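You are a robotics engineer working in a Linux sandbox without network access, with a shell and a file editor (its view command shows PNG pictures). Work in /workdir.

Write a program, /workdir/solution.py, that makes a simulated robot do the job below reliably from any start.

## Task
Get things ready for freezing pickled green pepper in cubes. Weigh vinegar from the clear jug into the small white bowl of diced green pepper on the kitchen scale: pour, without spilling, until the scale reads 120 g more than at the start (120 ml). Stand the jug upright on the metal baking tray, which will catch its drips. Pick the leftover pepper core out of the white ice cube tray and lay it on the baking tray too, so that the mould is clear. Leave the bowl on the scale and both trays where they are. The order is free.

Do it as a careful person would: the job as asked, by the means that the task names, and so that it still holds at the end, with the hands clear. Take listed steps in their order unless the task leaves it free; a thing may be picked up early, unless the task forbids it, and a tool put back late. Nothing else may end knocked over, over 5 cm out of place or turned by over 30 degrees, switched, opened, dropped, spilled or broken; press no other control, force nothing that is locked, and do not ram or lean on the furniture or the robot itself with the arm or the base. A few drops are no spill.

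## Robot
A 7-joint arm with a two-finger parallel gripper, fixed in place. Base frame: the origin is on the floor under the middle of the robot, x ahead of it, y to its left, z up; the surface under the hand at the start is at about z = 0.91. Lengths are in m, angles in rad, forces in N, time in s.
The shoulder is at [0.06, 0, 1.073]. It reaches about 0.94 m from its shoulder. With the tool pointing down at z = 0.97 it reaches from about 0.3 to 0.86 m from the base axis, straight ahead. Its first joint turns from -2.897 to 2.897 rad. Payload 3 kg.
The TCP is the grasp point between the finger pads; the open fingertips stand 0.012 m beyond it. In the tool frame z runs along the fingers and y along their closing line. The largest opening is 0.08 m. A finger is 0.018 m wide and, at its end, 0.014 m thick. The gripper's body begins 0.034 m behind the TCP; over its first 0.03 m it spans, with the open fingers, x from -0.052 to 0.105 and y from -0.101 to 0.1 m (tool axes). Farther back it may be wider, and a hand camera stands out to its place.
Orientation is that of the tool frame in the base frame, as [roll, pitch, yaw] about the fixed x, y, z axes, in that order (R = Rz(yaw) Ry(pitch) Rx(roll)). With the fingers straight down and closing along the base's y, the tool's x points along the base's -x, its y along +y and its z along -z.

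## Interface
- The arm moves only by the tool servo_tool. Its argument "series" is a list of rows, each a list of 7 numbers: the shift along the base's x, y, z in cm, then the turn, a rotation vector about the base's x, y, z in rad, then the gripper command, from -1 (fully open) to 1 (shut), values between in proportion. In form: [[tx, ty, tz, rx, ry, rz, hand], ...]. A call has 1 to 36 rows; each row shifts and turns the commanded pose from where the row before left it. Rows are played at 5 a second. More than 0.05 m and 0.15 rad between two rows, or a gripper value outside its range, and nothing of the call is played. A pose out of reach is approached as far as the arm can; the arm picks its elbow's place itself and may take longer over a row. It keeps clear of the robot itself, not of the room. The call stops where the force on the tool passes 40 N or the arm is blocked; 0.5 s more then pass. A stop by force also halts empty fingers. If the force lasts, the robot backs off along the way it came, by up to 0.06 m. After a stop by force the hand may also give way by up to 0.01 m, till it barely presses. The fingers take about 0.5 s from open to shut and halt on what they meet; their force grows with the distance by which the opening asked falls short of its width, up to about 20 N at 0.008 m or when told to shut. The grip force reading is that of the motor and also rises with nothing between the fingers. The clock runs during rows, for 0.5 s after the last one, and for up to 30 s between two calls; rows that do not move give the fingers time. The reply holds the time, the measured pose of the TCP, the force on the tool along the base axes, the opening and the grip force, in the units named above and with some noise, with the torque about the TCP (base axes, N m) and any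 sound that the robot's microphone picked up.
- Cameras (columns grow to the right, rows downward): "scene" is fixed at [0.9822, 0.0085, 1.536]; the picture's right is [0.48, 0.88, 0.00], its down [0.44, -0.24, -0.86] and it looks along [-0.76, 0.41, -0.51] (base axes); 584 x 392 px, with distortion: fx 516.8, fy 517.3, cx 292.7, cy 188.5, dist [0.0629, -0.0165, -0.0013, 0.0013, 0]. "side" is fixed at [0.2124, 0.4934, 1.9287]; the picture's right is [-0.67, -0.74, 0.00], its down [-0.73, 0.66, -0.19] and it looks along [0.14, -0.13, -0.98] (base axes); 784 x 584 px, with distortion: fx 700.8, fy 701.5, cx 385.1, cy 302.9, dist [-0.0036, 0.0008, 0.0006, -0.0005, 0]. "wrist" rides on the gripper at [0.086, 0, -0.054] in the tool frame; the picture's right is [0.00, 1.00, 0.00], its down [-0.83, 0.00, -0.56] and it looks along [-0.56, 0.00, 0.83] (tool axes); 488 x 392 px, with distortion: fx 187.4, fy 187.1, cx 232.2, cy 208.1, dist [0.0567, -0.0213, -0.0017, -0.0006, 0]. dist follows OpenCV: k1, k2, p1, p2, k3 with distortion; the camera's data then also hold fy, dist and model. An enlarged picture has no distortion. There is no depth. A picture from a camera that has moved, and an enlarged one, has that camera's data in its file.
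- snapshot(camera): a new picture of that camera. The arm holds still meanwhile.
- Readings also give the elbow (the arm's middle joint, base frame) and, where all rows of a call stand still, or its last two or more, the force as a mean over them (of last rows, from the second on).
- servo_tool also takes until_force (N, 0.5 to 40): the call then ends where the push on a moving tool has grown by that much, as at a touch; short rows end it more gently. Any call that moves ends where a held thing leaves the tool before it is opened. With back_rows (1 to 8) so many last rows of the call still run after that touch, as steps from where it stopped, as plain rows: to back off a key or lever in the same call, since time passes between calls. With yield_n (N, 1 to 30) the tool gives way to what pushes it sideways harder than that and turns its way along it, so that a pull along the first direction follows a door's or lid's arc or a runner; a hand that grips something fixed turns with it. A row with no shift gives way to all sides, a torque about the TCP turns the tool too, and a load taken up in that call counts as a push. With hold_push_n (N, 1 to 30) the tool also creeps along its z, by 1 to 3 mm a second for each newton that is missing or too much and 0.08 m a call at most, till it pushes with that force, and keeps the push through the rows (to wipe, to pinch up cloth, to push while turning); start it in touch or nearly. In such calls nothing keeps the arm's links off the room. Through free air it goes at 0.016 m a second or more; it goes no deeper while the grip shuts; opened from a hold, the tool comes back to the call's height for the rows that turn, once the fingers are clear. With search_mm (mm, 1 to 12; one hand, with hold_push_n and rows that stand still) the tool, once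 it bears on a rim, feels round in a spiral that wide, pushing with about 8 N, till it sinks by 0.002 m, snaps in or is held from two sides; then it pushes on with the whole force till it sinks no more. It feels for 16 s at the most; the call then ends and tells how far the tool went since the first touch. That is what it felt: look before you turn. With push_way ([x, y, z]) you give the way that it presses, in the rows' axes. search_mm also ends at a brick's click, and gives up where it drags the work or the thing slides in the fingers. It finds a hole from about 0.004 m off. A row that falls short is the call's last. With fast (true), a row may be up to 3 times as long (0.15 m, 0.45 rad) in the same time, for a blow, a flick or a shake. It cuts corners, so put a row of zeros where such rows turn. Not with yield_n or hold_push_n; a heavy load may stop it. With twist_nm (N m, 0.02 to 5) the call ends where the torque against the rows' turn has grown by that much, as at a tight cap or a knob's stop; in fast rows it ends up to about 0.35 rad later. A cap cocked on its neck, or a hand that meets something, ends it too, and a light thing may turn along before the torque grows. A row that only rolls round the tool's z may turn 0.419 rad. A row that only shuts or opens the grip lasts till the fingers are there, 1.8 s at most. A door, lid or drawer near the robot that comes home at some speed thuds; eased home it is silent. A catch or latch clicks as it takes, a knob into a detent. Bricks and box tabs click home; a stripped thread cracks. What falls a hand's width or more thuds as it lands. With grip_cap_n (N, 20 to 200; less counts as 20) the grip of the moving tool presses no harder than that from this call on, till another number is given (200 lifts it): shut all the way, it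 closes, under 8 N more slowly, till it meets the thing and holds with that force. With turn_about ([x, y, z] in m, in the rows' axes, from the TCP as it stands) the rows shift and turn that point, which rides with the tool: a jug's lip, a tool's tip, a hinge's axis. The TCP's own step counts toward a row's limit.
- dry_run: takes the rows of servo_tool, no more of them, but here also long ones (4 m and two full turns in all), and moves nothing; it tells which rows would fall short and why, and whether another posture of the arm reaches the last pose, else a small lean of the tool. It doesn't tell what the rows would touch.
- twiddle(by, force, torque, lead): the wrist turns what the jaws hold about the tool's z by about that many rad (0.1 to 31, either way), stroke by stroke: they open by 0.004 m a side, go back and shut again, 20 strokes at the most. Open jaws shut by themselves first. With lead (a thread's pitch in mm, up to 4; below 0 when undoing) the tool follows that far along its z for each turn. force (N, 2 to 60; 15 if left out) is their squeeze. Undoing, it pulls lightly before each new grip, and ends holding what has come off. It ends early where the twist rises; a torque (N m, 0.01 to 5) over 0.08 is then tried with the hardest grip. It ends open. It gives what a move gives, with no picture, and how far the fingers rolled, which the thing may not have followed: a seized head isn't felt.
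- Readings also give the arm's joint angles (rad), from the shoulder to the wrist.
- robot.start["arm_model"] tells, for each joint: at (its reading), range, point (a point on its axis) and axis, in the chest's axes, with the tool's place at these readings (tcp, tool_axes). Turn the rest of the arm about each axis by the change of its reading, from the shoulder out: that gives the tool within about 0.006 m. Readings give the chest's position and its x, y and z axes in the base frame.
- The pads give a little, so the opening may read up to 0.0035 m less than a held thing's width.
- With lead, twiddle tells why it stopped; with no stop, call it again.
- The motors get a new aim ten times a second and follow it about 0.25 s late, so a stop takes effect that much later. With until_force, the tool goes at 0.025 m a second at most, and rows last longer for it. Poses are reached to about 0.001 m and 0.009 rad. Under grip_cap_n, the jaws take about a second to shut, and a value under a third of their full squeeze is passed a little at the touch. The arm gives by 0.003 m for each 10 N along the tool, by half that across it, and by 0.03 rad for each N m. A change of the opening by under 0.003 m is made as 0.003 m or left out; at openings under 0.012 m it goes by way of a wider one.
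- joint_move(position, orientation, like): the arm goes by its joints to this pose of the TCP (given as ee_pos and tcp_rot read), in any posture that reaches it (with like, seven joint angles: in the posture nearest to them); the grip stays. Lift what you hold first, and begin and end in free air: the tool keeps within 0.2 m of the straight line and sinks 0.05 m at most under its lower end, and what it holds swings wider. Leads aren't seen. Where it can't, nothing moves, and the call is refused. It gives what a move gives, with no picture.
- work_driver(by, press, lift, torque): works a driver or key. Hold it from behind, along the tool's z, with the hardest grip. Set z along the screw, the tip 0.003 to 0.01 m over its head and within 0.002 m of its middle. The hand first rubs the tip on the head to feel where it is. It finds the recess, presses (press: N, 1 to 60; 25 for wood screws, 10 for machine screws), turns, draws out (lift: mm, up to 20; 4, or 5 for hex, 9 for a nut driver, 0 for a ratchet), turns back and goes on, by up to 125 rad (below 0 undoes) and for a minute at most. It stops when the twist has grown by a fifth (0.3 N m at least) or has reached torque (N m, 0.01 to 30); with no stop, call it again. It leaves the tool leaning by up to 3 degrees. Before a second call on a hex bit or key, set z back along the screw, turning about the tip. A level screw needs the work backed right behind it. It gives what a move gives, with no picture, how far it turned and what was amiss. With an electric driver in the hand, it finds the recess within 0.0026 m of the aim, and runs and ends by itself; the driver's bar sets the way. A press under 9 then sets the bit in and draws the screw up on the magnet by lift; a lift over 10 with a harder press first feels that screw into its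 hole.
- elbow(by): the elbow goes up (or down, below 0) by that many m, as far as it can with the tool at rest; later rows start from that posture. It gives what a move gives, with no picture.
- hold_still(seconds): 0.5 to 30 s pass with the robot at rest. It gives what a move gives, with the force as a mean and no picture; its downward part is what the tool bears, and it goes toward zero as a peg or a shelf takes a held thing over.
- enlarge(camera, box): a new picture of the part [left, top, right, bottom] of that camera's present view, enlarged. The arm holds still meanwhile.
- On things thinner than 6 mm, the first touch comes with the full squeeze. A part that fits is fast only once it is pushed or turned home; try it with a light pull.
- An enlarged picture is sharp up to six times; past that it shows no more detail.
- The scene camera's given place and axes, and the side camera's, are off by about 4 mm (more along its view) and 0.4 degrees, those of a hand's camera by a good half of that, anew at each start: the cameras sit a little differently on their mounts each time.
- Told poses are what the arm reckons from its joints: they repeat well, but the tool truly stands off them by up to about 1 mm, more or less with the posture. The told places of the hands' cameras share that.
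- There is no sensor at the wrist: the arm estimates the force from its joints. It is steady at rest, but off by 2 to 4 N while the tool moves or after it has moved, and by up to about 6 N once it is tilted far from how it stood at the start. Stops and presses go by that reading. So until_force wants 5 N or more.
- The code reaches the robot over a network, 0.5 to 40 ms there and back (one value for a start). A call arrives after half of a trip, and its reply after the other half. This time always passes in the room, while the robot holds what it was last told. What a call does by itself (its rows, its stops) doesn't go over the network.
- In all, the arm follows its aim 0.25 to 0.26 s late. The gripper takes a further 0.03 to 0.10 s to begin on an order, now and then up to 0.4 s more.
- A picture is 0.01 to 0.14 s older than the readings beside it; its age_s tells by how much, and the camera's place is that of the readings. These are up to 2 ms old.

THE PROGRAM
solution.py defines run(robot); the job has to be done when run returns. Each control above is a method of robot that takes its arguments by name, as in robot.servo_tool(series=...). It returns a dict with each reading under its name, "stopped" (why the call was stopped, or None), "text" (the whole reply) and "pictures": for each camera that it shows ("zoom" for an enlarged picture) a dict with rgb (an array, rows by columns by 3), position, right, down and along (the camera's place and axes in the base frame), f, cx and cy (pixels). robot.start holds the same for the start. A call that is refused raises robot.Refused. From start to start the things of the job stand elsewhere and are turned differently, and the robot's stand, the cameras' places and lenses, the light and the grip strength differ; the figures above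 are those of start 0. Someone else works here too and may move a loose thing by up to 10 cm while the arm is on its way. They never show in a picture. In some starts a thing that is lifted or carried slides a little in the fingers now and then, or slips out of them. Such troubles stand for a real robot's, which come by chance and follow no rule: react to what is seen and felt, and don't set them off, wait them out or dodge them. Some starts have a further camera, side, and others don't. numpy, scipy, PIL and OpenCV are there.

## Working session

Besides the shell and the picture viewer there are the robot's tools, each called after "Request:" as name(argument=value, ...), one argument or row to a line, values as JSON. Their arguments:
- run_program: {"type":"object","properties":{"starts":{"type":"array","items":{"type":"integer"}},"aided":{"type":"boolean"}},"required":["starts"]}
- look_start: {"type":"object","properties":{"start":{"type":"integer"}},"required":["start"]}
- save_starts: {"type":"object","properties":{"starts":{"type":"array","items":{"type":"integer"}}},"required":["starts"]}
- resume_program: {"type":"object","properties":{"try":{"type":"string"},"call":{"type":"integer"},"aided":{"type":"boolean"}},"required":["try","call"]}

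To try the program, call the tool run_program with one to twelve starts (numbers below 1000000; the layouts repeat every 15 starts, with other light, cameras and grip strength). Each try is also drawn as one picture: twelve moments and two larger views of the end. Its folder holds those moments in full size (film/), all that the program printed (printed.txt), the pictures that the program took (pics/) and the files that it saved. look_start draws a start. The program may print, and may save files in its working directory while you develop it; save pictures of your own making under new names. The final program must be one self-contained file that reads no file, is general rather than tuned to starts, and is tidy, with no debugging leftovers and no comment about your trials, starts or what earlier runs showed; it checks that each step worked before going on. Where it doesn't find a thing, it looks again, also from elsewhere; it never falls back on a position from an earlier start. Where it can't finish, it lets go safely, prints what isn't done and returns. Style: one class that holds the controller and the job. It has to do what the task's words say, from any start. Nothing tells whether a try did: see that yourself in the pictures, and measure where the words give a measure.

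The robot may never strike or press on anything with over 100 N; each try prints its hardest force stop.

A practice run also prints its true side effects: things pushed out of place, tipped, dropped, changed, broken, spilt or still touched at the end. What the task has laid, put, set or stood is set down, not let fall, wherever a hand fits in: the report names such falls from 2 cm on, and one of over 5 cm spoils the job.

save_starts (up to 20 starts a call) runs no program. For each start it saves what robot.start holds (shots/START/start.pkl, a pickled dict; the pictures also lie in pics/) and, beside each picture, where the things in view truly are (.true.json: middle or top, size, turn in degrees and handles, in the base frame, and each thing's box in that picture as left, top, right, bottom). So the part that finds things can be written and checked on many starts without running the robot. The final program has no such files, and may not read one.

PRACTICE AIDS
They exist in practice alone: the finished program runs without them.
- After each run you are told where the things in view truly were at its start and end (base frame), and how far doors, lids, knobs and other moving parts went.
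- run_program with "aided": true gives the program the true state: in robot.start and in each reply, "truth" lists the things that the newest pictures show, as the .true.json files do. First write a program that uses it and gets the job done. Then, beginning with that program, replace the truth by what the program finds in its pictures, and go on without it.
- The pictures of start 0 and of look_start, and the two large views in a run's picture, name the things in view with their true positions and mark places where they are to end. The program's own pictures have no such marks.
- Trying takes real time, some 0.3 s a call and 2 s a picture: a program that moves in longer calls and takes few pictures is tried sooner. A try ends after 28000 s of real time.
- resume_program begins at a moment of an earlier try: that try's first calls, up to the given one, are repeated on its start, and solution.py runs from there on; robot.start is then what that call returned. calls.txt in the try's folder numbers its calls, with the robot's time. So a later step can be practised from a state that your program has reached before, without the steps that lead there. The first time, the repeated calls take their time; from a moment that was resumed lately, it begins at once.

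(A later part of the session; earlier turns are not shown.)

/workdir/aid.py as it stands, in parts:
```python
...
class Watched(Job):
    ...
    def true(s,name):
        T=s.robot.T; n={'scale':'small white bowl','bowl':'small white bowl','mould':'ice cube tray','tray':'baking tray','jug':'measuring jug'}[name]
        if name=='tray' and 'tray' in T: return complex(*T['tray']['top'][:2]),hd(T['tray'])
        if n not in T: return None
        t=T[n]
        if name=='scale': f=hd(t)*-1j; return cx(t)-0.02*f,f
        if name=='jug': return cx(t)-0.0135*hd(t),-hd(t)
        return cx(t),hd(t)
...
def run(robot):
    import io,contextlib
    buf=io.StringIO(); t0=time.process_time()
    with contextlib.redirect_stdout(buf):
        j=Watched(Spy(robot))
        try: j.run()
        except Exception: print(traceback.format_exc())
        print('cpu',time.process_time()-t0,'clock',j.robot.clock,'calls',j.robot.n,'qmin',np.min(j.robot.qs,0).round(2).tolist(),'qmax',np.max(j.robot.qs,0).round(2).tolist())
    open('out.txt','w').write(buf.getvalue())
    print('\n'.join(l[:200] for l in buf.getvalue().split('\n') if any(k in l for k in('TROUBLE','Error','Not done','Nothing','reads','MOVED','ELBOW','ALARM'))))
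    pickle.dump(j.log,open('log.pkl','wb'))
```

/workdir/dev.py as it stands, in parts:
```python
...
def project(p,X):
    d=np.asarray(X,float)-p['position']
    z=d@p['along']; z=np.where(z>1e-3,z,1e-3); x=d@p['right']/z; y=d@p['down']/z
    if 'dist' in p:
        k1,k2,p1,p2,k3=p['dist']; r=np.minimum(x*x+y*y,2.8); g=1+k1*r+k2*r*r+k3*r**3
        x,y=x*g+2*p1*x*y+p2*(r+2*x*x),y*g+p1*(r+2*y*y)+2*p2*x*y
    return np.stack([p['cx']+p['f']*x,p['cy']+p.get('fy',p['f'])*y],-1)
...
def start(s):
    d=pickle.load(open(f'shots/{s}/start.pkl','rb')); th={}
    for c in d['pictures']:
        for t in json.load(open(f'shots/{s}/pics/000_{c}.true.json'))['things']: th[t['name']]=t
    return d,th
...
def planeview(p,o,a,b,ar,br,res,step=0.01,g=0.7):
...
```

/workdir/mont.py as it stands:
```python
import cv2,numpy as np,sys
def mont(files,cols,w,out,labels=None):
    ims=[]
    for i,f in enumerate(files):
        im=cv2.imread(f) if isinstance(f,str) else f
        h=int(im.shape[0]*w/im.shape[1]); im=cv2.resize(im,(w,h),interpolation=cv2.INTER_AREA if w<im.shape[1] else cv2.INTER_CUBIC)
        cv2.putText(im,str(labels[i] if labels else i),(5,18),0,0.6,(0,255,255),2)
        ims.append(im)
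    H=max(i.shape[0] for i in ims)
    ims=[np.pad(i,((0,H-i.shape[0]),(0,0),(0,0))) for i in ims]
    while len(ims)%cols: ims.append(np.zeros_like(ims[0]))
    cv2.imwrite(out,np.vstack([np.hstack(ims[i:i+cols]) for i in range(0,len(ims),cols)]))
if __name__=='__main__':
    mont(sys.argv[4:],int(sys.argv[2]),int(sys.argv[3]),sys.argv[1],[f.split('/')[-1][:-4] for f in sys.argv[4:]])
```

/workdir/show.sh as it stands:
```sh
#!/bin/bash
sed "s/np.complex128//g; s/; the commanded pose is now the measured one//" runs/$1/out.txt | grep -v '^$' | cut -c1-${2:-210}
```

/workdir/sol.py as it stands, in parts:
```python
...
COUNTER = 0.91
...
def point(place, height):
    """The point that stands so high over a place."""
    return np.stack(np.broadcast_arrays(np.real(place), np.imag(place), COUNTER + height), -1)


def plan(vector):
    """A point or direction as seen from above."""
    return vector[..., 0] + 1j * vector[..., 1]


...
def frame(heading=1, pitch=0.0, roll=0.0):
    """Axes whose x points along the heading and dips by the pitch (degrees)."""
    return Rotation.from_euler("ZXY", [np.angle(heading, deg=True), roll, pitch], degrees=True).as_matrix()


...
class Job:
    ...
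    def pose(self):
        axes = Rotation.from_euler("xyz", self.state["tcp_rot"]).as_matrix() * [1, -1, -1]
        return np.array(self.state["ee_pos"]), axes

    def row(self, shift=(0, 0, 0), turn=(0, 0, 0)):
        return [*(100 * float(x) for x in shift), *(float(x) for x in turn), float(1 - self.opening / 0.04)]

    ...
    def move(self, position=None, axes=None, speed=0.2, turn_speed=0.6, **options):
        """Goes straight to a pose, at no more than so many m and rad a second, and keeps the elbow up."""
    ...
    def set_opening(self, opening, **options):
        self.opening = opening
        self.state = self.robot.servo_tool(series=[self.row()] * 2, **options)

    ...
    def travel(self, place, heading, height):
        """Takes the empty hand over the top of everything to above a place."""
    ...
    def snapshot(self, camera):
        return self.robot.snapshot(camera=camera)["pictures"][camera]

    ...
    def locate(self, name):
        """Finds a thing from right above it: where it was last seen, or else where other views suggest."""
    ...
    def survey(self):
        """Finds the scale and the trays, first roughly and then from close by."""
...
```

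```bash
cd /workdir && ./show.sh 023_start13 200 | tail -75; ./show.sh 023_start15 300 | grep -A3 ALARM; cat runs/023_start15/calls.txt | cut -c1-600
```

```text
[0 0s] survey p [0.0874, 0.3848, 1.2528] w 0.08 g 0.0 F [0.0, 0.0, 0.0]
[0 0s]  match tray 0.85 [(0.81, 6, 0), (0.81, 6, 0), (0.29, 972, 64)]
[0 0s]  match tray 0.85 [(0.62, 6, 0), (0.62, 6, 0), (0.39, 64, 0)]
[0 0s]  match tray 0.85 [(0.93, 1, 0), (0.93, 1, 0), (0.33, 71, 0)]
[0 0s]  match scale 0.85 [(0.61, 5, 0), (0.61, 5, 0), (0.46, 35, -89)]
[0 0s]  match scale 0.85 [(0.31, 8, 0), (0.31, 8, 0), (0.24, 264, -179)]
[0 0s]  match scale 0.85 [(0.84, 2, 0), (0.42, 36, -179), (0.36, 26, 89)]
[0 0s]  match mould 0.85 [(0.62, 5, 1), (0.62, 5, 1), (0.34, 40, 1)]
[0 0s]  match mould 0.85 [(0.76, 2, 0), (0.76, 2, 0), (0.42, 1151, 57)]
[0 0s]  match mould 0.85 [(0.85, 2, 0), (0.85, 2, 0), (0.44, 37, 0)]
[3 10s]  match scale 0.12 [(0.7, 3, 0), (0.7, 3, 0), (0.37, 35, 180)]
[4 10s]  match mould 0.12 [(0.76, 3, 0), (0.76, 3, 0), (0.41, 34, 0)]
[5 10s]  match tray 0.12 [(0.93, 1, 0), (0.92, 1, 0), (0.3, 45, 0)]
[7 10s]  match jug 0.45 [(0.6, 4, 2), (0.6, 4, 2), (0.22, 226, -75)]
==== grip -0.086 0.12
[7 10s] grip_jug p [0.3712, 0.2731, 1.2998] w 0.08 g 0.1 F [-1.9, 1.1, 0.4]
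[10 15s]  vinegar True 4
[11 15s]  match jug 0.12 [(0.8, 1, 0), (0.8, 1, 0), (0.22, 119, 95)]
[14 15s]  bottle (0.078-0.347j)
[19 23s]  match jug 0.012 [(0.41, 5, 0)]
gripped true [ 0.  -3.4  0.4  1.5]
[23 27s] lift_jug p [0.5391, 0.2563, 1.03] w 0.0218 g 20.7 F [-2.0, -0.5, -0.7]
hang true [21.7 -5.2 -1.8  3.2]
[31 46s]  hold True exp 67.0 got [70.4, -4.1, 6.7, -1.5] true [69.4, -7.0, 8.3, -0.0] w 0.0217
[32 47s] come_to_bowl p [0.5201, 0.2847, 1.1419] w 0.0217 g 20.4 F [-1.6, -1.2, -4.8]
[33 47s]  match bowl 0.12 [(0.66, 3, 0), (0.26, 32, 0), (0.25, 31, 0)]
[36 51s]  hold True exp 70.4 got [70.9, -3.5, 7.5, -2.3] true [69.6, -5.7, 7.8, -0.0] w 0.0217
[37 51s]  match bowl 0.12 [(0.75, 3, 0), (0.19, 100, 0), (0.14, 41, 0)]
[39 52s]  hold True exp 70.9 got [69.6, -6.0, 4.5, -3.0] true [69.2, -6.5, 8.1, 0.3] w 0.0217
[39 52s] stand_jug p [0.5334, 0.4376, 1.1575] w 0.0217 g 21.0 F [-1.8, -2.0, -5.9]
[43 58s]  match tray 0.12 [(0.58, 3, 0), (0.58, 3, 0), (0.32, 20, 0)]
[44 58s]  core None ([0.198, 0.394, 0.958], -140.0, 21) False
[47 62s]  hold True exp 69.6 got [70.2, -4.4, 6.7, -2.3] true [68.9, -7.4, 8.8, -0.4] w 0.0217
==== grip -0.082 0.122
[52 73s] grip_jug p [0.5067, 0.0399, 1.1906] w 0.0597 g 0.1 F [0.3, 0.8, -2.1]
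[56 78s]  vinegar True 2
[57 78s]  match jug 0.12 [(0.58, 0, 1), (0.58, 0, 1), (0.25, 35, 13)]
[60 78s]  bottle (0.071-0.343j)
[64 84s]  match jug 0.012 [(0.25, 1, -11), (0.15, 13, 0)]
[67 91s] TROUBLE the fingers missed the jug's handle
[67 91s] let_go p [0.4723, 0.0651, 1.0351] w 0.0 g 15.2 F [-0.7, -1.1, 0.9]
==== grip -0.078 0.122
[70 94s] grip_jug p [0.4716, 0.0652, 1.19] w 0.0447 g 0.1 F [0.7, -0.7, -1.1]
[74 99s]  vinegar True 13
[75 99s]  match jug 0.12 [(0.52, 0, 1), (0.52, 0, 1), (0.22, 147, 75)]
[78 99s]  bottle (0.074-0.34j)
[82 105s]  match jug 0.012 [(0.31, 2, 7)]
[85 109s] TROUBLE the fingers missed the jug's handle
[85 109s] let_go p [0.4819, 0.062, 1.0354] w 0.0 g 16.5 F [-1.1, -1.1, -1.4]
==== grip -0.084 0.117
[88 112s] grip_jug p [0.4828, 0.0614, 1.1897] w 0.0448 g 0.1 F [-0.4, -1.8, 0.1]
[92 117s]  vinegar True 8
[93 117s]  match jug 0.12 [(0.5, 0, 1), (0.5, 0, 1), (0.22, 127, 59)]
[96 117s]  bottle (0.074-0.347j)
[100 124s]  match jug 0.012 [(0.26, 2, 1)]
[103 128s] TROUBLE the fingers missed the jug's handle
[103 128s] let_go p [0.4902, 0.0513, 1.0304] w 0.0 g 15.7 F [-0.9, 0.2, 1.6]
cpu 17.607860166000002 clock 131.1 calls 106 qmin [0.26, -0.51, -0.5, 1.5, -0.15, 0.94, -3.22] qmax [1.13, 0.22, -0.0, 2.54, 0.61, 1.66, 1.52]
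  ALARM 1 ["out of reach, approached as far as the arm can: row 1 (row 1: the arm would meet the robot's body; short by 0.028 m and 0.0 rad)"]
  !! 1 7.0 None ["out of reach, approached as far as the arm can: row 1 (row 1: the arm would meet the robot's body; short by 0.028 m and 0.0 rad)"] [0.0154, 0.3382, 1.2476] [-1.4, 0.5, -0.1] [1.061, -0.757, 0.415, 2.229, 0.281, 1.623, 1.384]
Traceback (most recent call last):
  File "solution.py", line 1057, in run
1 7.0 s servo_tool
```

View /workdir/runs/023_start13/film.png

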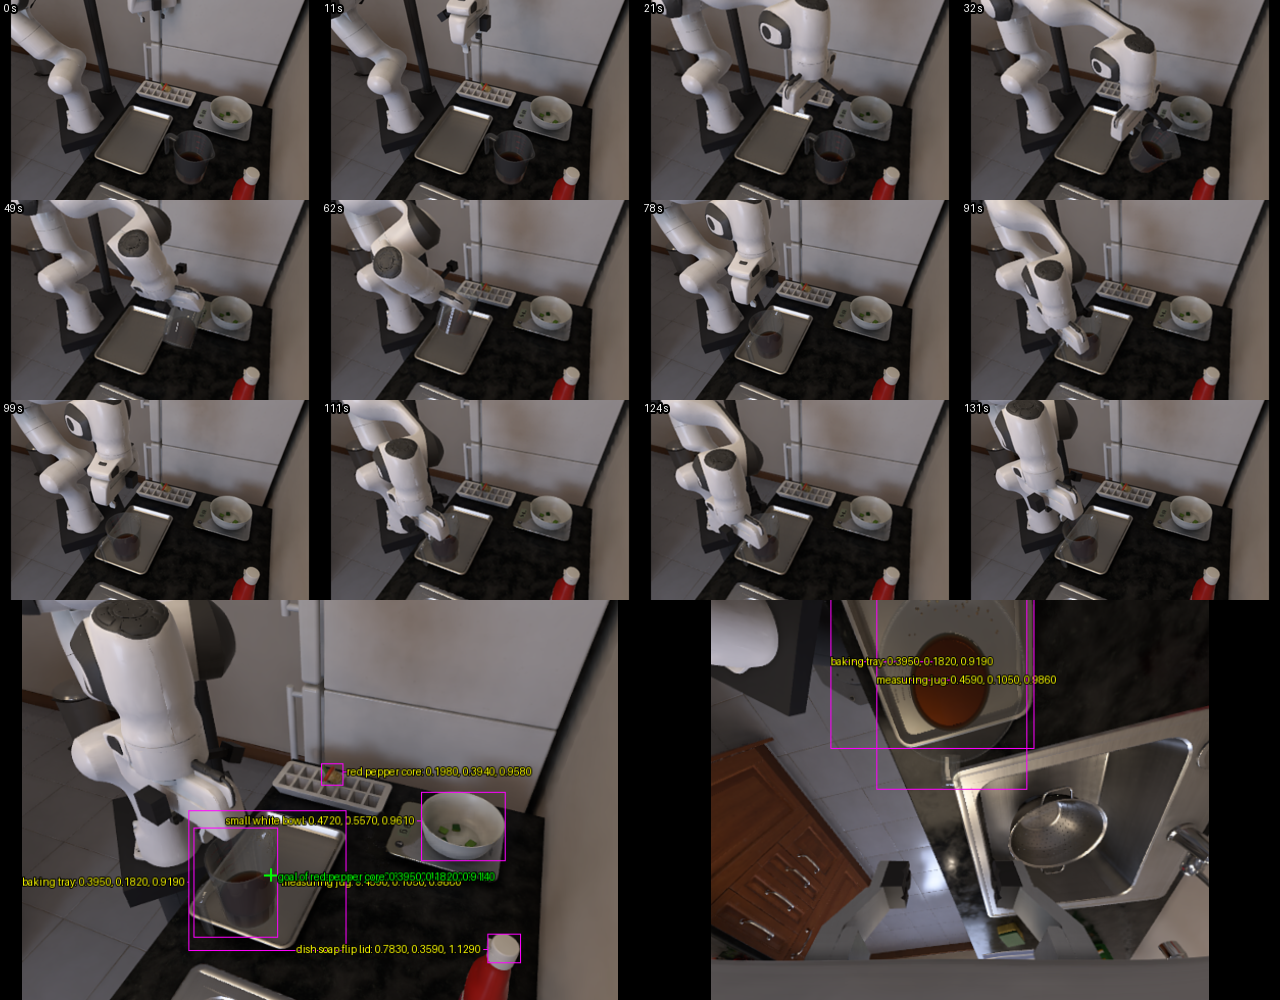

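```bash
cd /workdir && ls runs/023_start13/pics | head -50; ls runs/023_start13/film; cat > t_fing.py <<'E'
from dev import *
from scipy.spatial.transform import Rotation
import sys
ims=[]
for s in (3,10):
    d,th=start(s); p=d['pictures']['wrist']; R=Rotation.from_euler('xyz',d['tcp_rot']).as_matrix(); o=np.array(d['ee_pos'])
    for sg in (1,-1):
        ims.append(planeview(p,o+R[:,1]*0.04*sg,R[:,0],-R[:,2],(-0.03,0.03),(-0.025,0.045),0.00015,0.01,0.6))
cv2.imwrite('v/m.png',np.hstack(ims))
E
python3 t_fing.py
```

```text
000_scene.json
000_scene.png
000_side.json
000_side.png
000_wrist.json
000_wrist.png
004_zoom.json
004_zoom.png
005_zoom.json
005_zoom.png
006_zoom.json
006_zoom.png
007_scene.json
007_scene.png
008_wrist.json
008_wrist.png
011_wrist.json
011_wrist.png
012_zoom.json
012_zoom.png
013_scene.json
013_scene.png
014_wrist.json
014_wrist.png
015_side.json
015_side.png
021_zoom.json
021_zoom.png
026_wrist.json
026_wrist.png
034_wrist.json
034_wrist.png
036_zoom.json
036_zoom.png
038_zoom.json
038_zoom.png
042_zoom.json
042_zoom.png
043_zoom.json
043_zoom.png
045_zoom.json
045_zoom.png
050_zoom.json
050_zoom.png
051_zoom.json
051_zoom.png
055_zoom.json
055_zoom.png
066_wrist.json
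066_wrist.png
00_0s.png
01_11s.png
02_21s.png
03_32s.png
04_49s.png
05_62s.png
06_78s.png
07_91s.png
08_99s.png
09_111s.png
10_124s.png
11_131s.png
```

View /workdir/v/m.png

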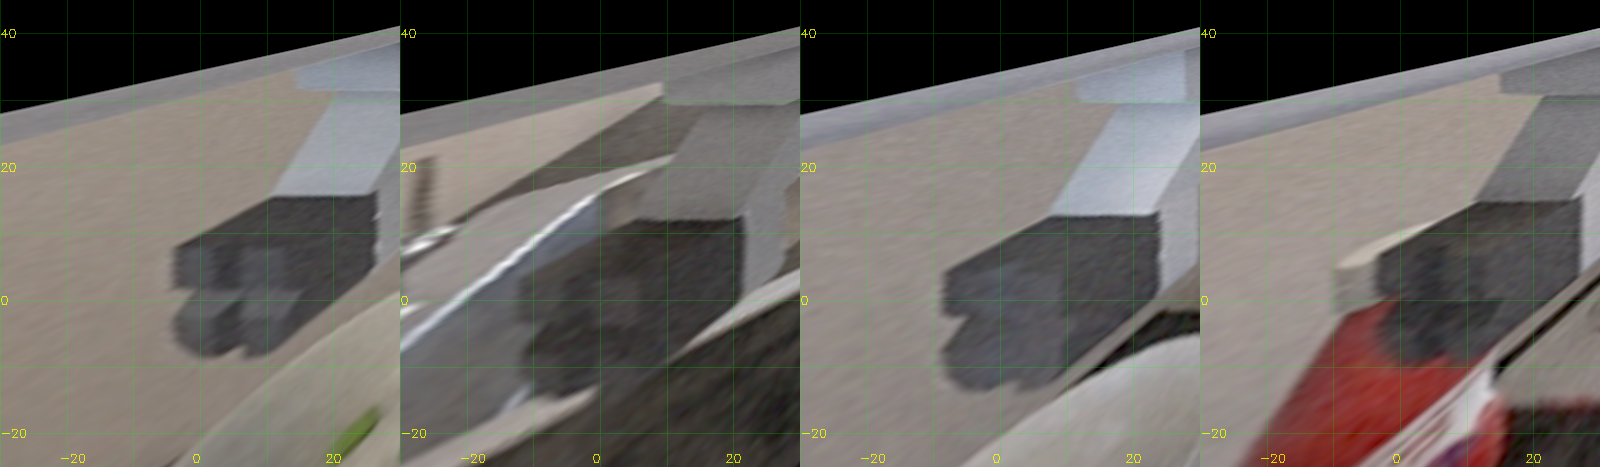

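```bash
cd /workdir && cat > t_hand.py <<'E'
from dev import *
c=[]
for s in range(60):
    d,th=start(s)
    if 'measuring jug' not in th: continue
    j=th['measuring jug']; a=np.radians(j['yaw']); h=np.array([np.cos(a),np.sin(a),0]); o=np.array([*j['centre'][:2],0.91])-0.0135*h
    for cam in ('scene','wrist'):
        p=d['pictures'][cam]; v=o+0.09*h+[0,0,0.1]-p['position']; dist=np.linalg.norm(v)
        q=project(p,o+0.09*h+[0,0,0.1])
        if (q>20).all() and (q<np.array(p['rgb'].shape[1::-1])-20).all(): c.append((abs(np.cross(h,[0,0,1])@v/dist)*p['f']/dist,s,cam,o,h))
c.sort(key=lambda x:-x[0]); ims=[]
for sc,s,cam,o,h in c[:5]:
    print(s,cam,sc); ims.append(planeview(start(s)[0]['pictures'][cam],o,h,np.array([0,0,1.]),(0.04,0.12),(0.0,0.16),0.00025,0.01,0.5))
cv2.imwrite('v/m.png',np.hstack(ims))
E
python3 t_hand.py; python3 mont.py v/m2.png 3 620 runs/023_start13/pics/026_wrist.png runs/023_start13/pics/034_wrist.png runs/023_start13/pics/036_zoom.png runs/023_start13/pics/043_zoom.png runs/023_start13/pics/050_zoom.png runs/023_start13/pics/055_zoom.png
```

```text
0 scene 475.36638743049076
30 scene 444.4927734927533
29 scene 431.7014171923935
43 scene 423.0142486882289
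12 scene 392.4948396719209
```

View /workdir/v/m.png

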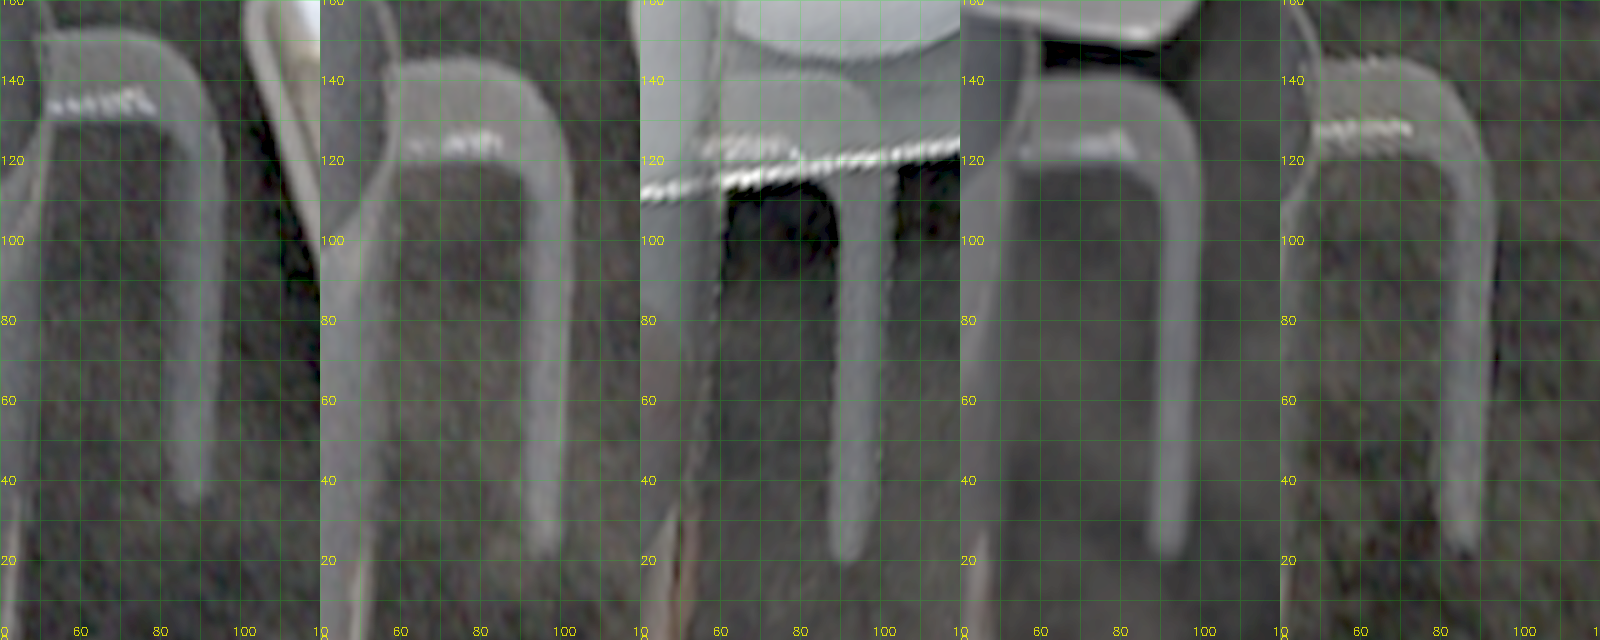

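View /workdir/v/m2.png

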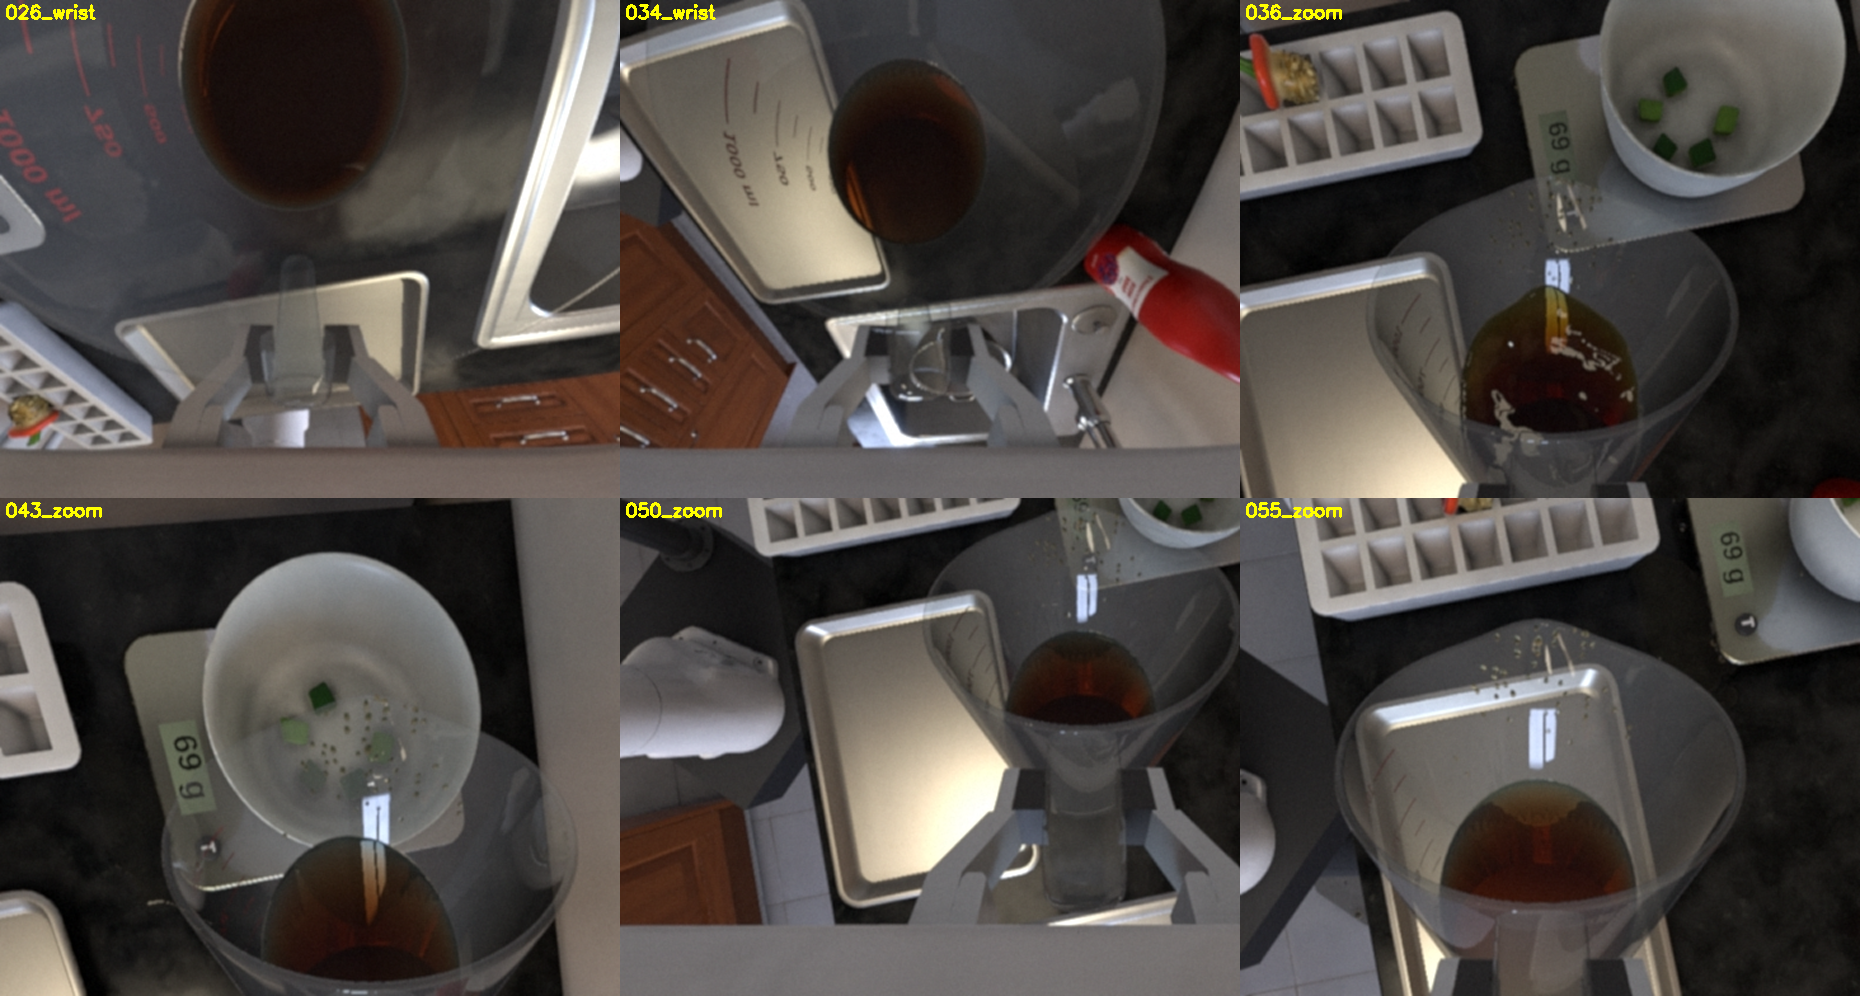

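```bash
cd /workdir
cat > exp_probe.py <<'E'

def exp_run(s):
    r=s.robot
    if abs(s.state['ee_pos'][0]-0.012)<0.005:
        for d in [(1,0,0),(-1,0,0),(0,1,0),(0,-1,0),(0,0,1),(0,0,-1),(.7,.7,0),(.7,0,-.7)]:
            for L in (0.01,0.045,0.12):
                print(d,L,r.r.dry_run(series=[s.row(np.array(d)*L)])['text'][:260])
        for a in (-.14,.14,-.6,.6): print('turn',a,r.r.dry_run(series=[s.row((0,0,0),(0,0,a))])['text'][:260])
        print(r.r.dry_run(series=[s.row()])['text'])
        print(r.start['arm_model']['range'])
        try:
            rep=r.joint_move(position=[0.15,0.38,1.3],orientation=s.state['tcp_rot'],like=s.state['joint angles']); print(rep['text'])
        except r.Refused as e: print(e)
        return
    s.survey(); s.locate('jug')
    def tj():
        r.snapshot(camera='wrist'); return s.true('jug')
    c,h=tj(); s.opening=0.036
    s.travel(c-0.08*h,h,0.17)
    scans=[[(-0.076,z) for z in np.arange(.148,.117,-.002)],[(x,0.116) for x in np.arange(-.112,-.079,.002)],
           [(-0.078-d*.707,0.1165+d*.707) for d in np.arange(.038,.001,-.003)]]
    for sc in scans:
        for x,z in sc:
            s.move(point(c+x*h,z),frame(h),speed=0.05)
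            s.set_opening(0,grip_cap_n=20); w=s.state['width']; p=s.pose()[0]
            c2,h2=tj(); l=(plan(p)-c)/h; l2=(plan(p)-c2)/h2
            print(f'probe x {l.real*1e3:.1f} z {(p[2]-COUNTER)*1e3:.1f} -> w {w*1e3:.1f} after x {l2.real*1e3:.1f} y {l2.imag*1e3:.1f}',r.T['measuring jug']['tilt'],r.T['measuring jug']['centre'],s.state['force'])
            s.set_opening(0.036); c,h=c2,h2
        s.move(point(c+x*h,0.17))
Watched.run=exp_run
E
sed -i "s/np.min(j.robot.qs,0)/np.min(j.robot.qs or [[0]],0)/; s/np.max(j.robot.qs,0)/np.max(j.robot.qs or [[0]],0)/" aid.py
cat sol.py aid.py exp_probe.py > solution.py
```

```text
(no output)
```

Request:
run_program(
  starts=[13,15],
  aided=true,
)

```text
start 13: the program ran to its end; ended at 162 s after 200 calls; force stops 0; side effects: none; picture: runs/024_start13/film.png
truly, at the start (base frame, m): measuring jug middle [0.596, 0.296, 0.982], turned -148.0 degrees; small white bowl middle [0.472, 0.557, 0.961], turned 135.0 degrees; tray top [0.395, 0.182, 0.914], turned 135.0 degrees; red pepper core middle [0.198, 0.394, 0.958], turned -140.0 degrees; ice cube tray middle [0.218, 0.387, 0.926], turned -135.0 degrees; freezer door middle [-0.198, 0.62, 1.265], turned to 0.0 degrees (shut 0.0, open 112.0)
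truly, at the end (base frame, m): measuring jug middle [0.565, 0.276, 0.982], turned -149.0 degrees; small white bowl middle [0.472, 0.557, 0.961], turned 135.0 degrees; tray top [0.395, 0.182, 0.914], turned 135.0 degrees; red pepper core middle [0.198, 0.394, 0.958], turned -140.0 degrees; baking tray middle [0.395, 0.182, 0.919], turned 135.0 degrees; kitchen scale tare button middle [0.436, 0.443, 0.929], slid to -0.0 (shut 0.0, open 0.002); dish soap flip lid middle [0.783, 0.359, 1.129], turned to -0.0 degrees (shut 0.0, open 150.0); dish soap middle [0.783, 0.359, 1.016], turned -45.0 degrees; green pepper chunk middle [0.47, 0.526, 0.935], turned -94.0 degrees; green pepper chunk middle [0.498, 0.54, 0.935], turned -37.0 degrees; green pepper chunk middle [0.444, 0.544, 0.935], turned -149.0 degrees; kitchen scale middle [0.458, 0.543, 0.919], turned -45.0 degrees; ice cube tray middle [0.218, 0.387, 0.926], turned -135.0 degrees; green pepper chunk middle [0.499, 0.572, 0.935], turned 23.0 degrees; green pepper chunk middle [0.447, 0.573, 0.935], turned 152.0 degrees; plug middle [0.892, 0.27, 0.926], turned -45.0 degrees
truly, parts that move: freezer door turns from 0 (shut) to 112 (open) degrees: 0 at the start, 0 to 0 on the way, 0 at the end; kitchen scale tare button slides from 0 (shut) to 2 (open) mm: -0 at the start, -0 to -0 on the way, -0 at the end; dish soap flip lid turns from 0 (shut) to 150 (open) degrees: -0 at the start, -0 to -0 on the way, -0 at the end; tap spout turns from 0 (shut) to 60 (open) degrees: 0 at the start, 0 to 0 on the way, 0 at the end

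start 15: the program ran to its end; ended at 2 s after 30 calls; force stops 0; side effects: none; picture: runs/024_start15/film.png
truly, at the start (base frame, m): measuring jug middle [0.576, 0.4, 0.982], turned -140.0 degrees; small white bowl middle [0.422, 0.653, 0.961], turned 135.0 degrees; tray top [0.315, 0.27, 0.914], turned 39.0 degrees; red pepper core middle [0.148, 0.489, 0.958], turned -140.0 degrees; ice cube tray middle [0.168, 0.483, 0.926], turned -135.0 degrees; freezer door middle [-0.233, 0.655, 1.265], turned to 0.0 degrees (shut 0.0, open 112.0)
truly, at the end (base frame, m): measuring jug middle [0.576, 0.4, 0.982], turned -140.0 degrees; small white bowl middle [0.422, 0.653, 0.961], turned 135.0 degrees; tray top [0.315, 0.27, 0.914], turned 39.0 degrees; red pepper core middle [0.148, 0.489, 0.958], turned -140.0 degrees; ice cube tray middle [0.168, 0.483, 0.926], turned -135.0 degrees; baking tray middle [0.315, 0.27, 0.919], turned 39.0 degrees
truly, parts that move: freezer door turns from 0 (shut) to 112 (open) degrees: 0 at the start, 0 to 0 on the way, 0 at the end
```

```bash
cd /workdir && ./show.sh 024_start13 200 | grep -E 'probe|!!|Error'; ./show.sh 024_start15 330
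```

```text
probe x -76.2 z 151.4 -> w 0.0 after x -76.2 y 0.3 0 [0.596, 0.296, 0.982] [-1.5, -1.7, 3.4]
probe x -75.8 z 143.8 -> w 21.9 after x -75.8 y 0.3 0 [0.596, 0.296, 0.983] [-2.7, -1.8, 0.5]
probe x -75.7 z 143.7 -> w 21.9 after x -75.7 y 0.2 0 [0.596, 0.296, 0.982] [-0.7, 0.8, -0.5]
probe x -76.1 z 142.0 -> w 21.9 after x -77.0 y 0.5 0 [0.597, 0.296, 0.983] [0.2, -0.8, -0.3]
probe x -76.5 z 139.8 -> w 21.9 after x -76.5 y -0.4 0 [0.597, 0.296, 0.983] [0.3, 1.7, 0.0]
probe x -76.0 z 138.7 -> w 21.9 after x -75.1 y -0.3 0 [0.596, 0.296, 0.983] [-0.6, 0.3, 1.9]
probe x -75.1 z 135.4 -> w 21.9 after x -75.1 y -0.2 0 [0.596, 0.296, 0.983] [1.6, -1.1, 0.1]
probe x -76.5 z 134.5 -> w 21.9 after x -76.5 y 0.1 0 [0.596, 0.296, 0.983] [0.6, 1.5, -1.3]
probe x -75.9 z 131.9 -> w 21.9 after x -75.9 y -0.8 0 [0.596, 0.296, 0.983] [0.8, -2.0, 0.1]
probe x -75.2 z 130.2 -> w 22.0 after x -75.2 y -0.2 0 [0.596, 0.296, 0.983] [-2.3, -1.3, 2.8]
probe x -76.3 z 127.6 -> w 22.0 after x -76.3 y -0.4 0 [0.596, 0.296, 0.983] [-0.4, -2.4, 0.6]
probe x -76.3 z 125.6 -> w 21.9 after x -76.3 y -0.4 0 [0.596, 0.296, 0.983] [-2.1, -0.4, 2.4]
probe x -75.2 z 125.1 -> w 21.7 after x -75.2 y 0.3 0 [0.596, 0.296, 0.983] [-0.6, -1.8, 2.7]
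probe x -75.6 z 121.8 -> w 0.0 after x -68.8 y 0.1 2 [0.591, 0.291, 0.985] [-2.7, 1.1, -1.3]
probe x -76.0 z 119.0 -> w 0.0 after x -71.5 y -0.0 1 [0.587, 0.289, 0.983] [-0.2, -0.1, -0.4]
probe x -76.0 z 117.4 -> w 0.0 after x -72.4 y 0.3 0 [0.584, 0.287, 0.982] [-0.6, -0.8, -0.2]
probe x -111.7 z 115.4 -> w 0.0 after x -111.7 y -0.4 0 [0.584, 0.287, 0.982] [-0.7, 1.1, 0.5]
probe x -110.6 z 116.0 -> w 0.0 after x -110.6 y 0.2 0 [0.584, 0.287, 0.982] [-2.5, -0.1, -0.7]
probe x -107.7 z 116.3 -> w 0.0 after x -109.0 y -0.6 0 [0.585, 0.288, 0.982] [-4.6, -1.4, -1.3]
probe x -106.1 z 116.0 -> w 0.0 after x -108.8 y -2.0 0 [0.587, 0.29, 0.982] [-1.8, 0.0, -1.2]
probe x -103.9 z 115.5 -> w 21.9 after x -103.9 y 0.0 0 [0.587, 0.29, 0.983] [-2.3, -1.0, 0.0]
probe x -102.5 z 116.0 -> w 21.9 after x -102.5 y -0.2 0 [0.587, 0.29, 0.983] [0.1, 0.0, 0.4]
probe x -99.2 z 116.6 -> w 22.0 after x -99.2 y 0.1 0 [0.587, 0.29, 0.983] [-1.1, -1.5, 0.4]
probe x -99.0 z 115.9 -> w 22.0 after x -98.5 y 0.7 0 [0.587, 0.289, 0.983] [-0.8, -0.3, 0.4]
probe x -95.9 z 115.8 -> w 22.0 after x -95.9 y 0.2 0 [0.587, 0.289, 0.983] [-2.0, -1.5, 0.3]
probe x -94.1 z 115.6 -> w 22.0 after x -94.1 y 0.7 0 [0.587, 0.289, 0.983] [-2.9, 1.0, -0.8]
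probe x -92.4 z 115.7 -> w 22.0 after x -92.4 y 0.3 0 [0.587, 0.289, 0.983] [-2.6, -0.2, 0.4]
probe x -89.8 z 116.5 -> w 22.0 after x -88.4 y 0.3 0 [0.586, 0.288, 0.982] [-1.4, 0.5, 0.0]
probe x -88.4 z 116.5 -> w 22.0 after x -88.4 y 0.3 0 [0.586, 0.288, 0.983] [-2.8, -0.3, 0.8]
probe x -86.1 z 115.5 -> w 21.9 after x -86.1 y 0.3 0 [0.586, 0.288, 0.983] [-1.3, -1.6, 0.2]
probe x -84.2 z 116.3 -> w 21.9 after x -84.2 y 0.5 0 [0.586, 0.288, 0.983] [-1.0, -3.2, 0.3]
probe x -81.8 z 115.6 -> w 0.0 after x -76.5 y -0.9 0 [0.581, 0.286, 0.983] [-1.6, -1.5, 0.0]
probe x -80.2 z 115.8 -> w 0.0 after x -75.2 y 0.3 0 [0.577, 0.283, 0.983] [-1.3, -1.5, 0.5]
probe x -104.3 z 142.9 -> w 0.0 after x -104.3 y 0.2 0 [0.577, 0.283, 0.982] [-1.1, 0.8, -0.6]
probe x -103.2 z 141.7 -> w 0.0 after x -104.6 y -0.6 0 [0.578, 0.284, 0.982] [-0.2, -1.6, 0.7]
probe x -100.4 z 138.7 -> w 21.7 after x -100.4 y 0.3 0 [0.578, 0.284, 0.982] [-3.8, -0.2, -0.3]
probe x -99.5 z 137.0 -> w 21.9 after x -99.5 y -0.0 0 [0.578, 0.284, 0.982] [-2.3, -1.4, 0.5]
probe x -96.4 z 135.4 -> w 21.9 after x -96.4 y 0.1 0 [0.578, 0.284, 0.982] [-2.6, -1.1, 1.2]
probe x -93.9 z 132.4 -> w 21.9 after x -93.9 y 0.2 0 [0.578, 0.284, 0.983] [-3.0, -1.6, -0.4]
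probe x -92.3 z 130.3 -> w 21.9 after x -92.3 y -0.0 0 [0.578, 0.284, 0.983] [-2.9, -2.3, 1.5]
probe x -90.1 z 128.9 -> w 22.0 after x -90.1 y 0.5 0 [0.578, 0.284, 0.983] [-3.6, -1.4, 0.7]
probe x -88.2 z 125.9 -> w 22.0 after x -87.7 y 1.0 0 [0.578, 0.283, 0.983] [-2.0, 0.1, 0.1]
probe x -85.7 z 124.6 -> w 22.0 after x -85.7 y -0.1 0 [0.578, 0.283, 0.983] [-0.6, -2.4, 1.0]
probe x -84.1 z 121.8 -> w 22.0 after x -84.1 y -0.5 0 [0.578, 0.283, 0.982] [-3.0, -2.4, -0.4]
probe x -80.8 z 119.4 -> w 0.0 after x -70.5 y -0.5 1 [0.569, 0.278, 0.983] [-2.5, 0.2, 0.4]
probe x -79.8 z 116.8 -> w 0.0 after x -75.4 y -0.3 0 [0.565, 0.276, 0.983] [0.0, 0.5, 1.0]
(1, 0, 0) 0.01 every row is in reach
(1, 0, 0) 0.045 every row is in reach
(1, 0, 0) 0.12 every row is in reach
(-1, 0, 0) 0.01 every row is in reach
(-1, 0, 0) 0.045 would fall short: row 1 (row 1: the arm would meet the robot's body; short by 0.03 m and 0.0 rad; no clear posture reaches the last pose from here; it does with the tool turned by [0.0, 0.262, 0.0] rad about the base axes)
(-1, 0, 0) 0.12 would fall short: row 1 (row 1: the arm would meet the robot's body; short by 0.105 m and 0.0 rad; no clear posture reaches the last pose from here; it does with the tool turned by [-0.192, -0.192, 0.0] rad about the base axes)
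(0, 1, 0) 0.01 every row is in reach
(0, 1, 0) 0.045 would fall short: row 1 (row 1: the arm would meet the robot's body; short by 0.034 m and 0.0 rad; another posture of the arm reaches the last pose)
(0, 1, 0) 0.12 would fall short: row 1 (row 1: the arm would meet the robot's body; short by 0.109 m and 0.0 rad; another posture of the arm reaches the last pose)
(0, -1, 0) 0.01 every row is in reach
(0, -1, 0) 0.045 would fall short: row 1 (row 1: the arm would meet the robot's body; short by 0.008 m and 0.0 rad; no clear posture reaches the last pose from here; it does with the tool turned by [-0.192, 0.192, 0.0] rad about the base axes)
(0, -1, 0) 0.12 every row is in reach
(0, 0, 1) 0.01 would fall short: row 1 (row 1: the arm would meet the robot's body; short by 0.008 m and 0.0 rad; another posture of the arm reaches the last pose)
(0, 0, 1) 0.045 would fall short: row 1 (row 1: the arm would meet the robot's body; short by 0.044 m and 0.0 rad; no clear posture reaches the last pose from here; it does with the tool turned by [0.0, 0.262, 0.0] rad about the base axes)
(0, 0, 1) 0.12 would fall short: row 1 (row 1: the arm would meet the robot's body; short by 0.118 m and 0.0 rad; no clear posture reaches the last pose from here; it does with the tool turned by [0.192, 0.192, 0.0] rad about the base axes)
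(0, 0, -1) 0.01 every row is in reach
(0, 0, -1) 0.045 every row is in reach
(0, 0, -1) 0.12 every row is in reach
(0.7, 0.7, 0) 0.01 every row is in reach
(0.7, 0.7, 0) 0.045 would fall short: row 1 (row 1: the arm would meet the robot's body; short by 0.032 m and 0.0 rad; another posture of the arm reaches the last pose)
(0.7, 0.7, 0) 0.12 would fall short: row 1 (row 1: the arm would meet the robot's body; short by 0.106 m and 0.0 rad; another posture of the arm reaches the last pose)
(0.7, 0, -0.7) 0.01 every row is in reach
(0.7, 0, -0.7) 0.045 every row is in reach
(0.7, 0, -0.7) 0.12 every row is in reach
turn -0.14 every row is in reach
turn 0.14 every row is in reach
turn -0.6 every row is in reach
turn 0.6 every row is in reach
every row is in reach
[[-2.86234, 2.86234], [-1.72788, 1.72788], [-2.86234, 2.86234], [0.10472, 3.03687], [-2.86234, 2.86234], [-0.57596, 3.12414], [-3.64774, 2.07694]]
clock: 2.1
ee_pos: [0.1499, 0.3807, 1.3003]
tcp_rot: [3.142, 0.002, 3.142]
force: [-0.3, -0.3, 0.0]
moment: [-0.17, -0.05, 0.2]
width: 0.0801
gripper_force: 0.1
joint angles: [1.035, -0.494, 0.215, 1.962, 0.101, 1.663, 1.234]
elbow: [0.0051, -0.0589, 1.3891]
chest position: [0.0001, 0.0001, 1.073]
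chest axes: [[1.0, -0.0001, 0.0], [0.0001, 1.0, 0.0], [0.0, 0.0, 1.0]]
cpu 0.014438531999999948 clock 2.1 calls 1 qmin [0] qmax [0]
```

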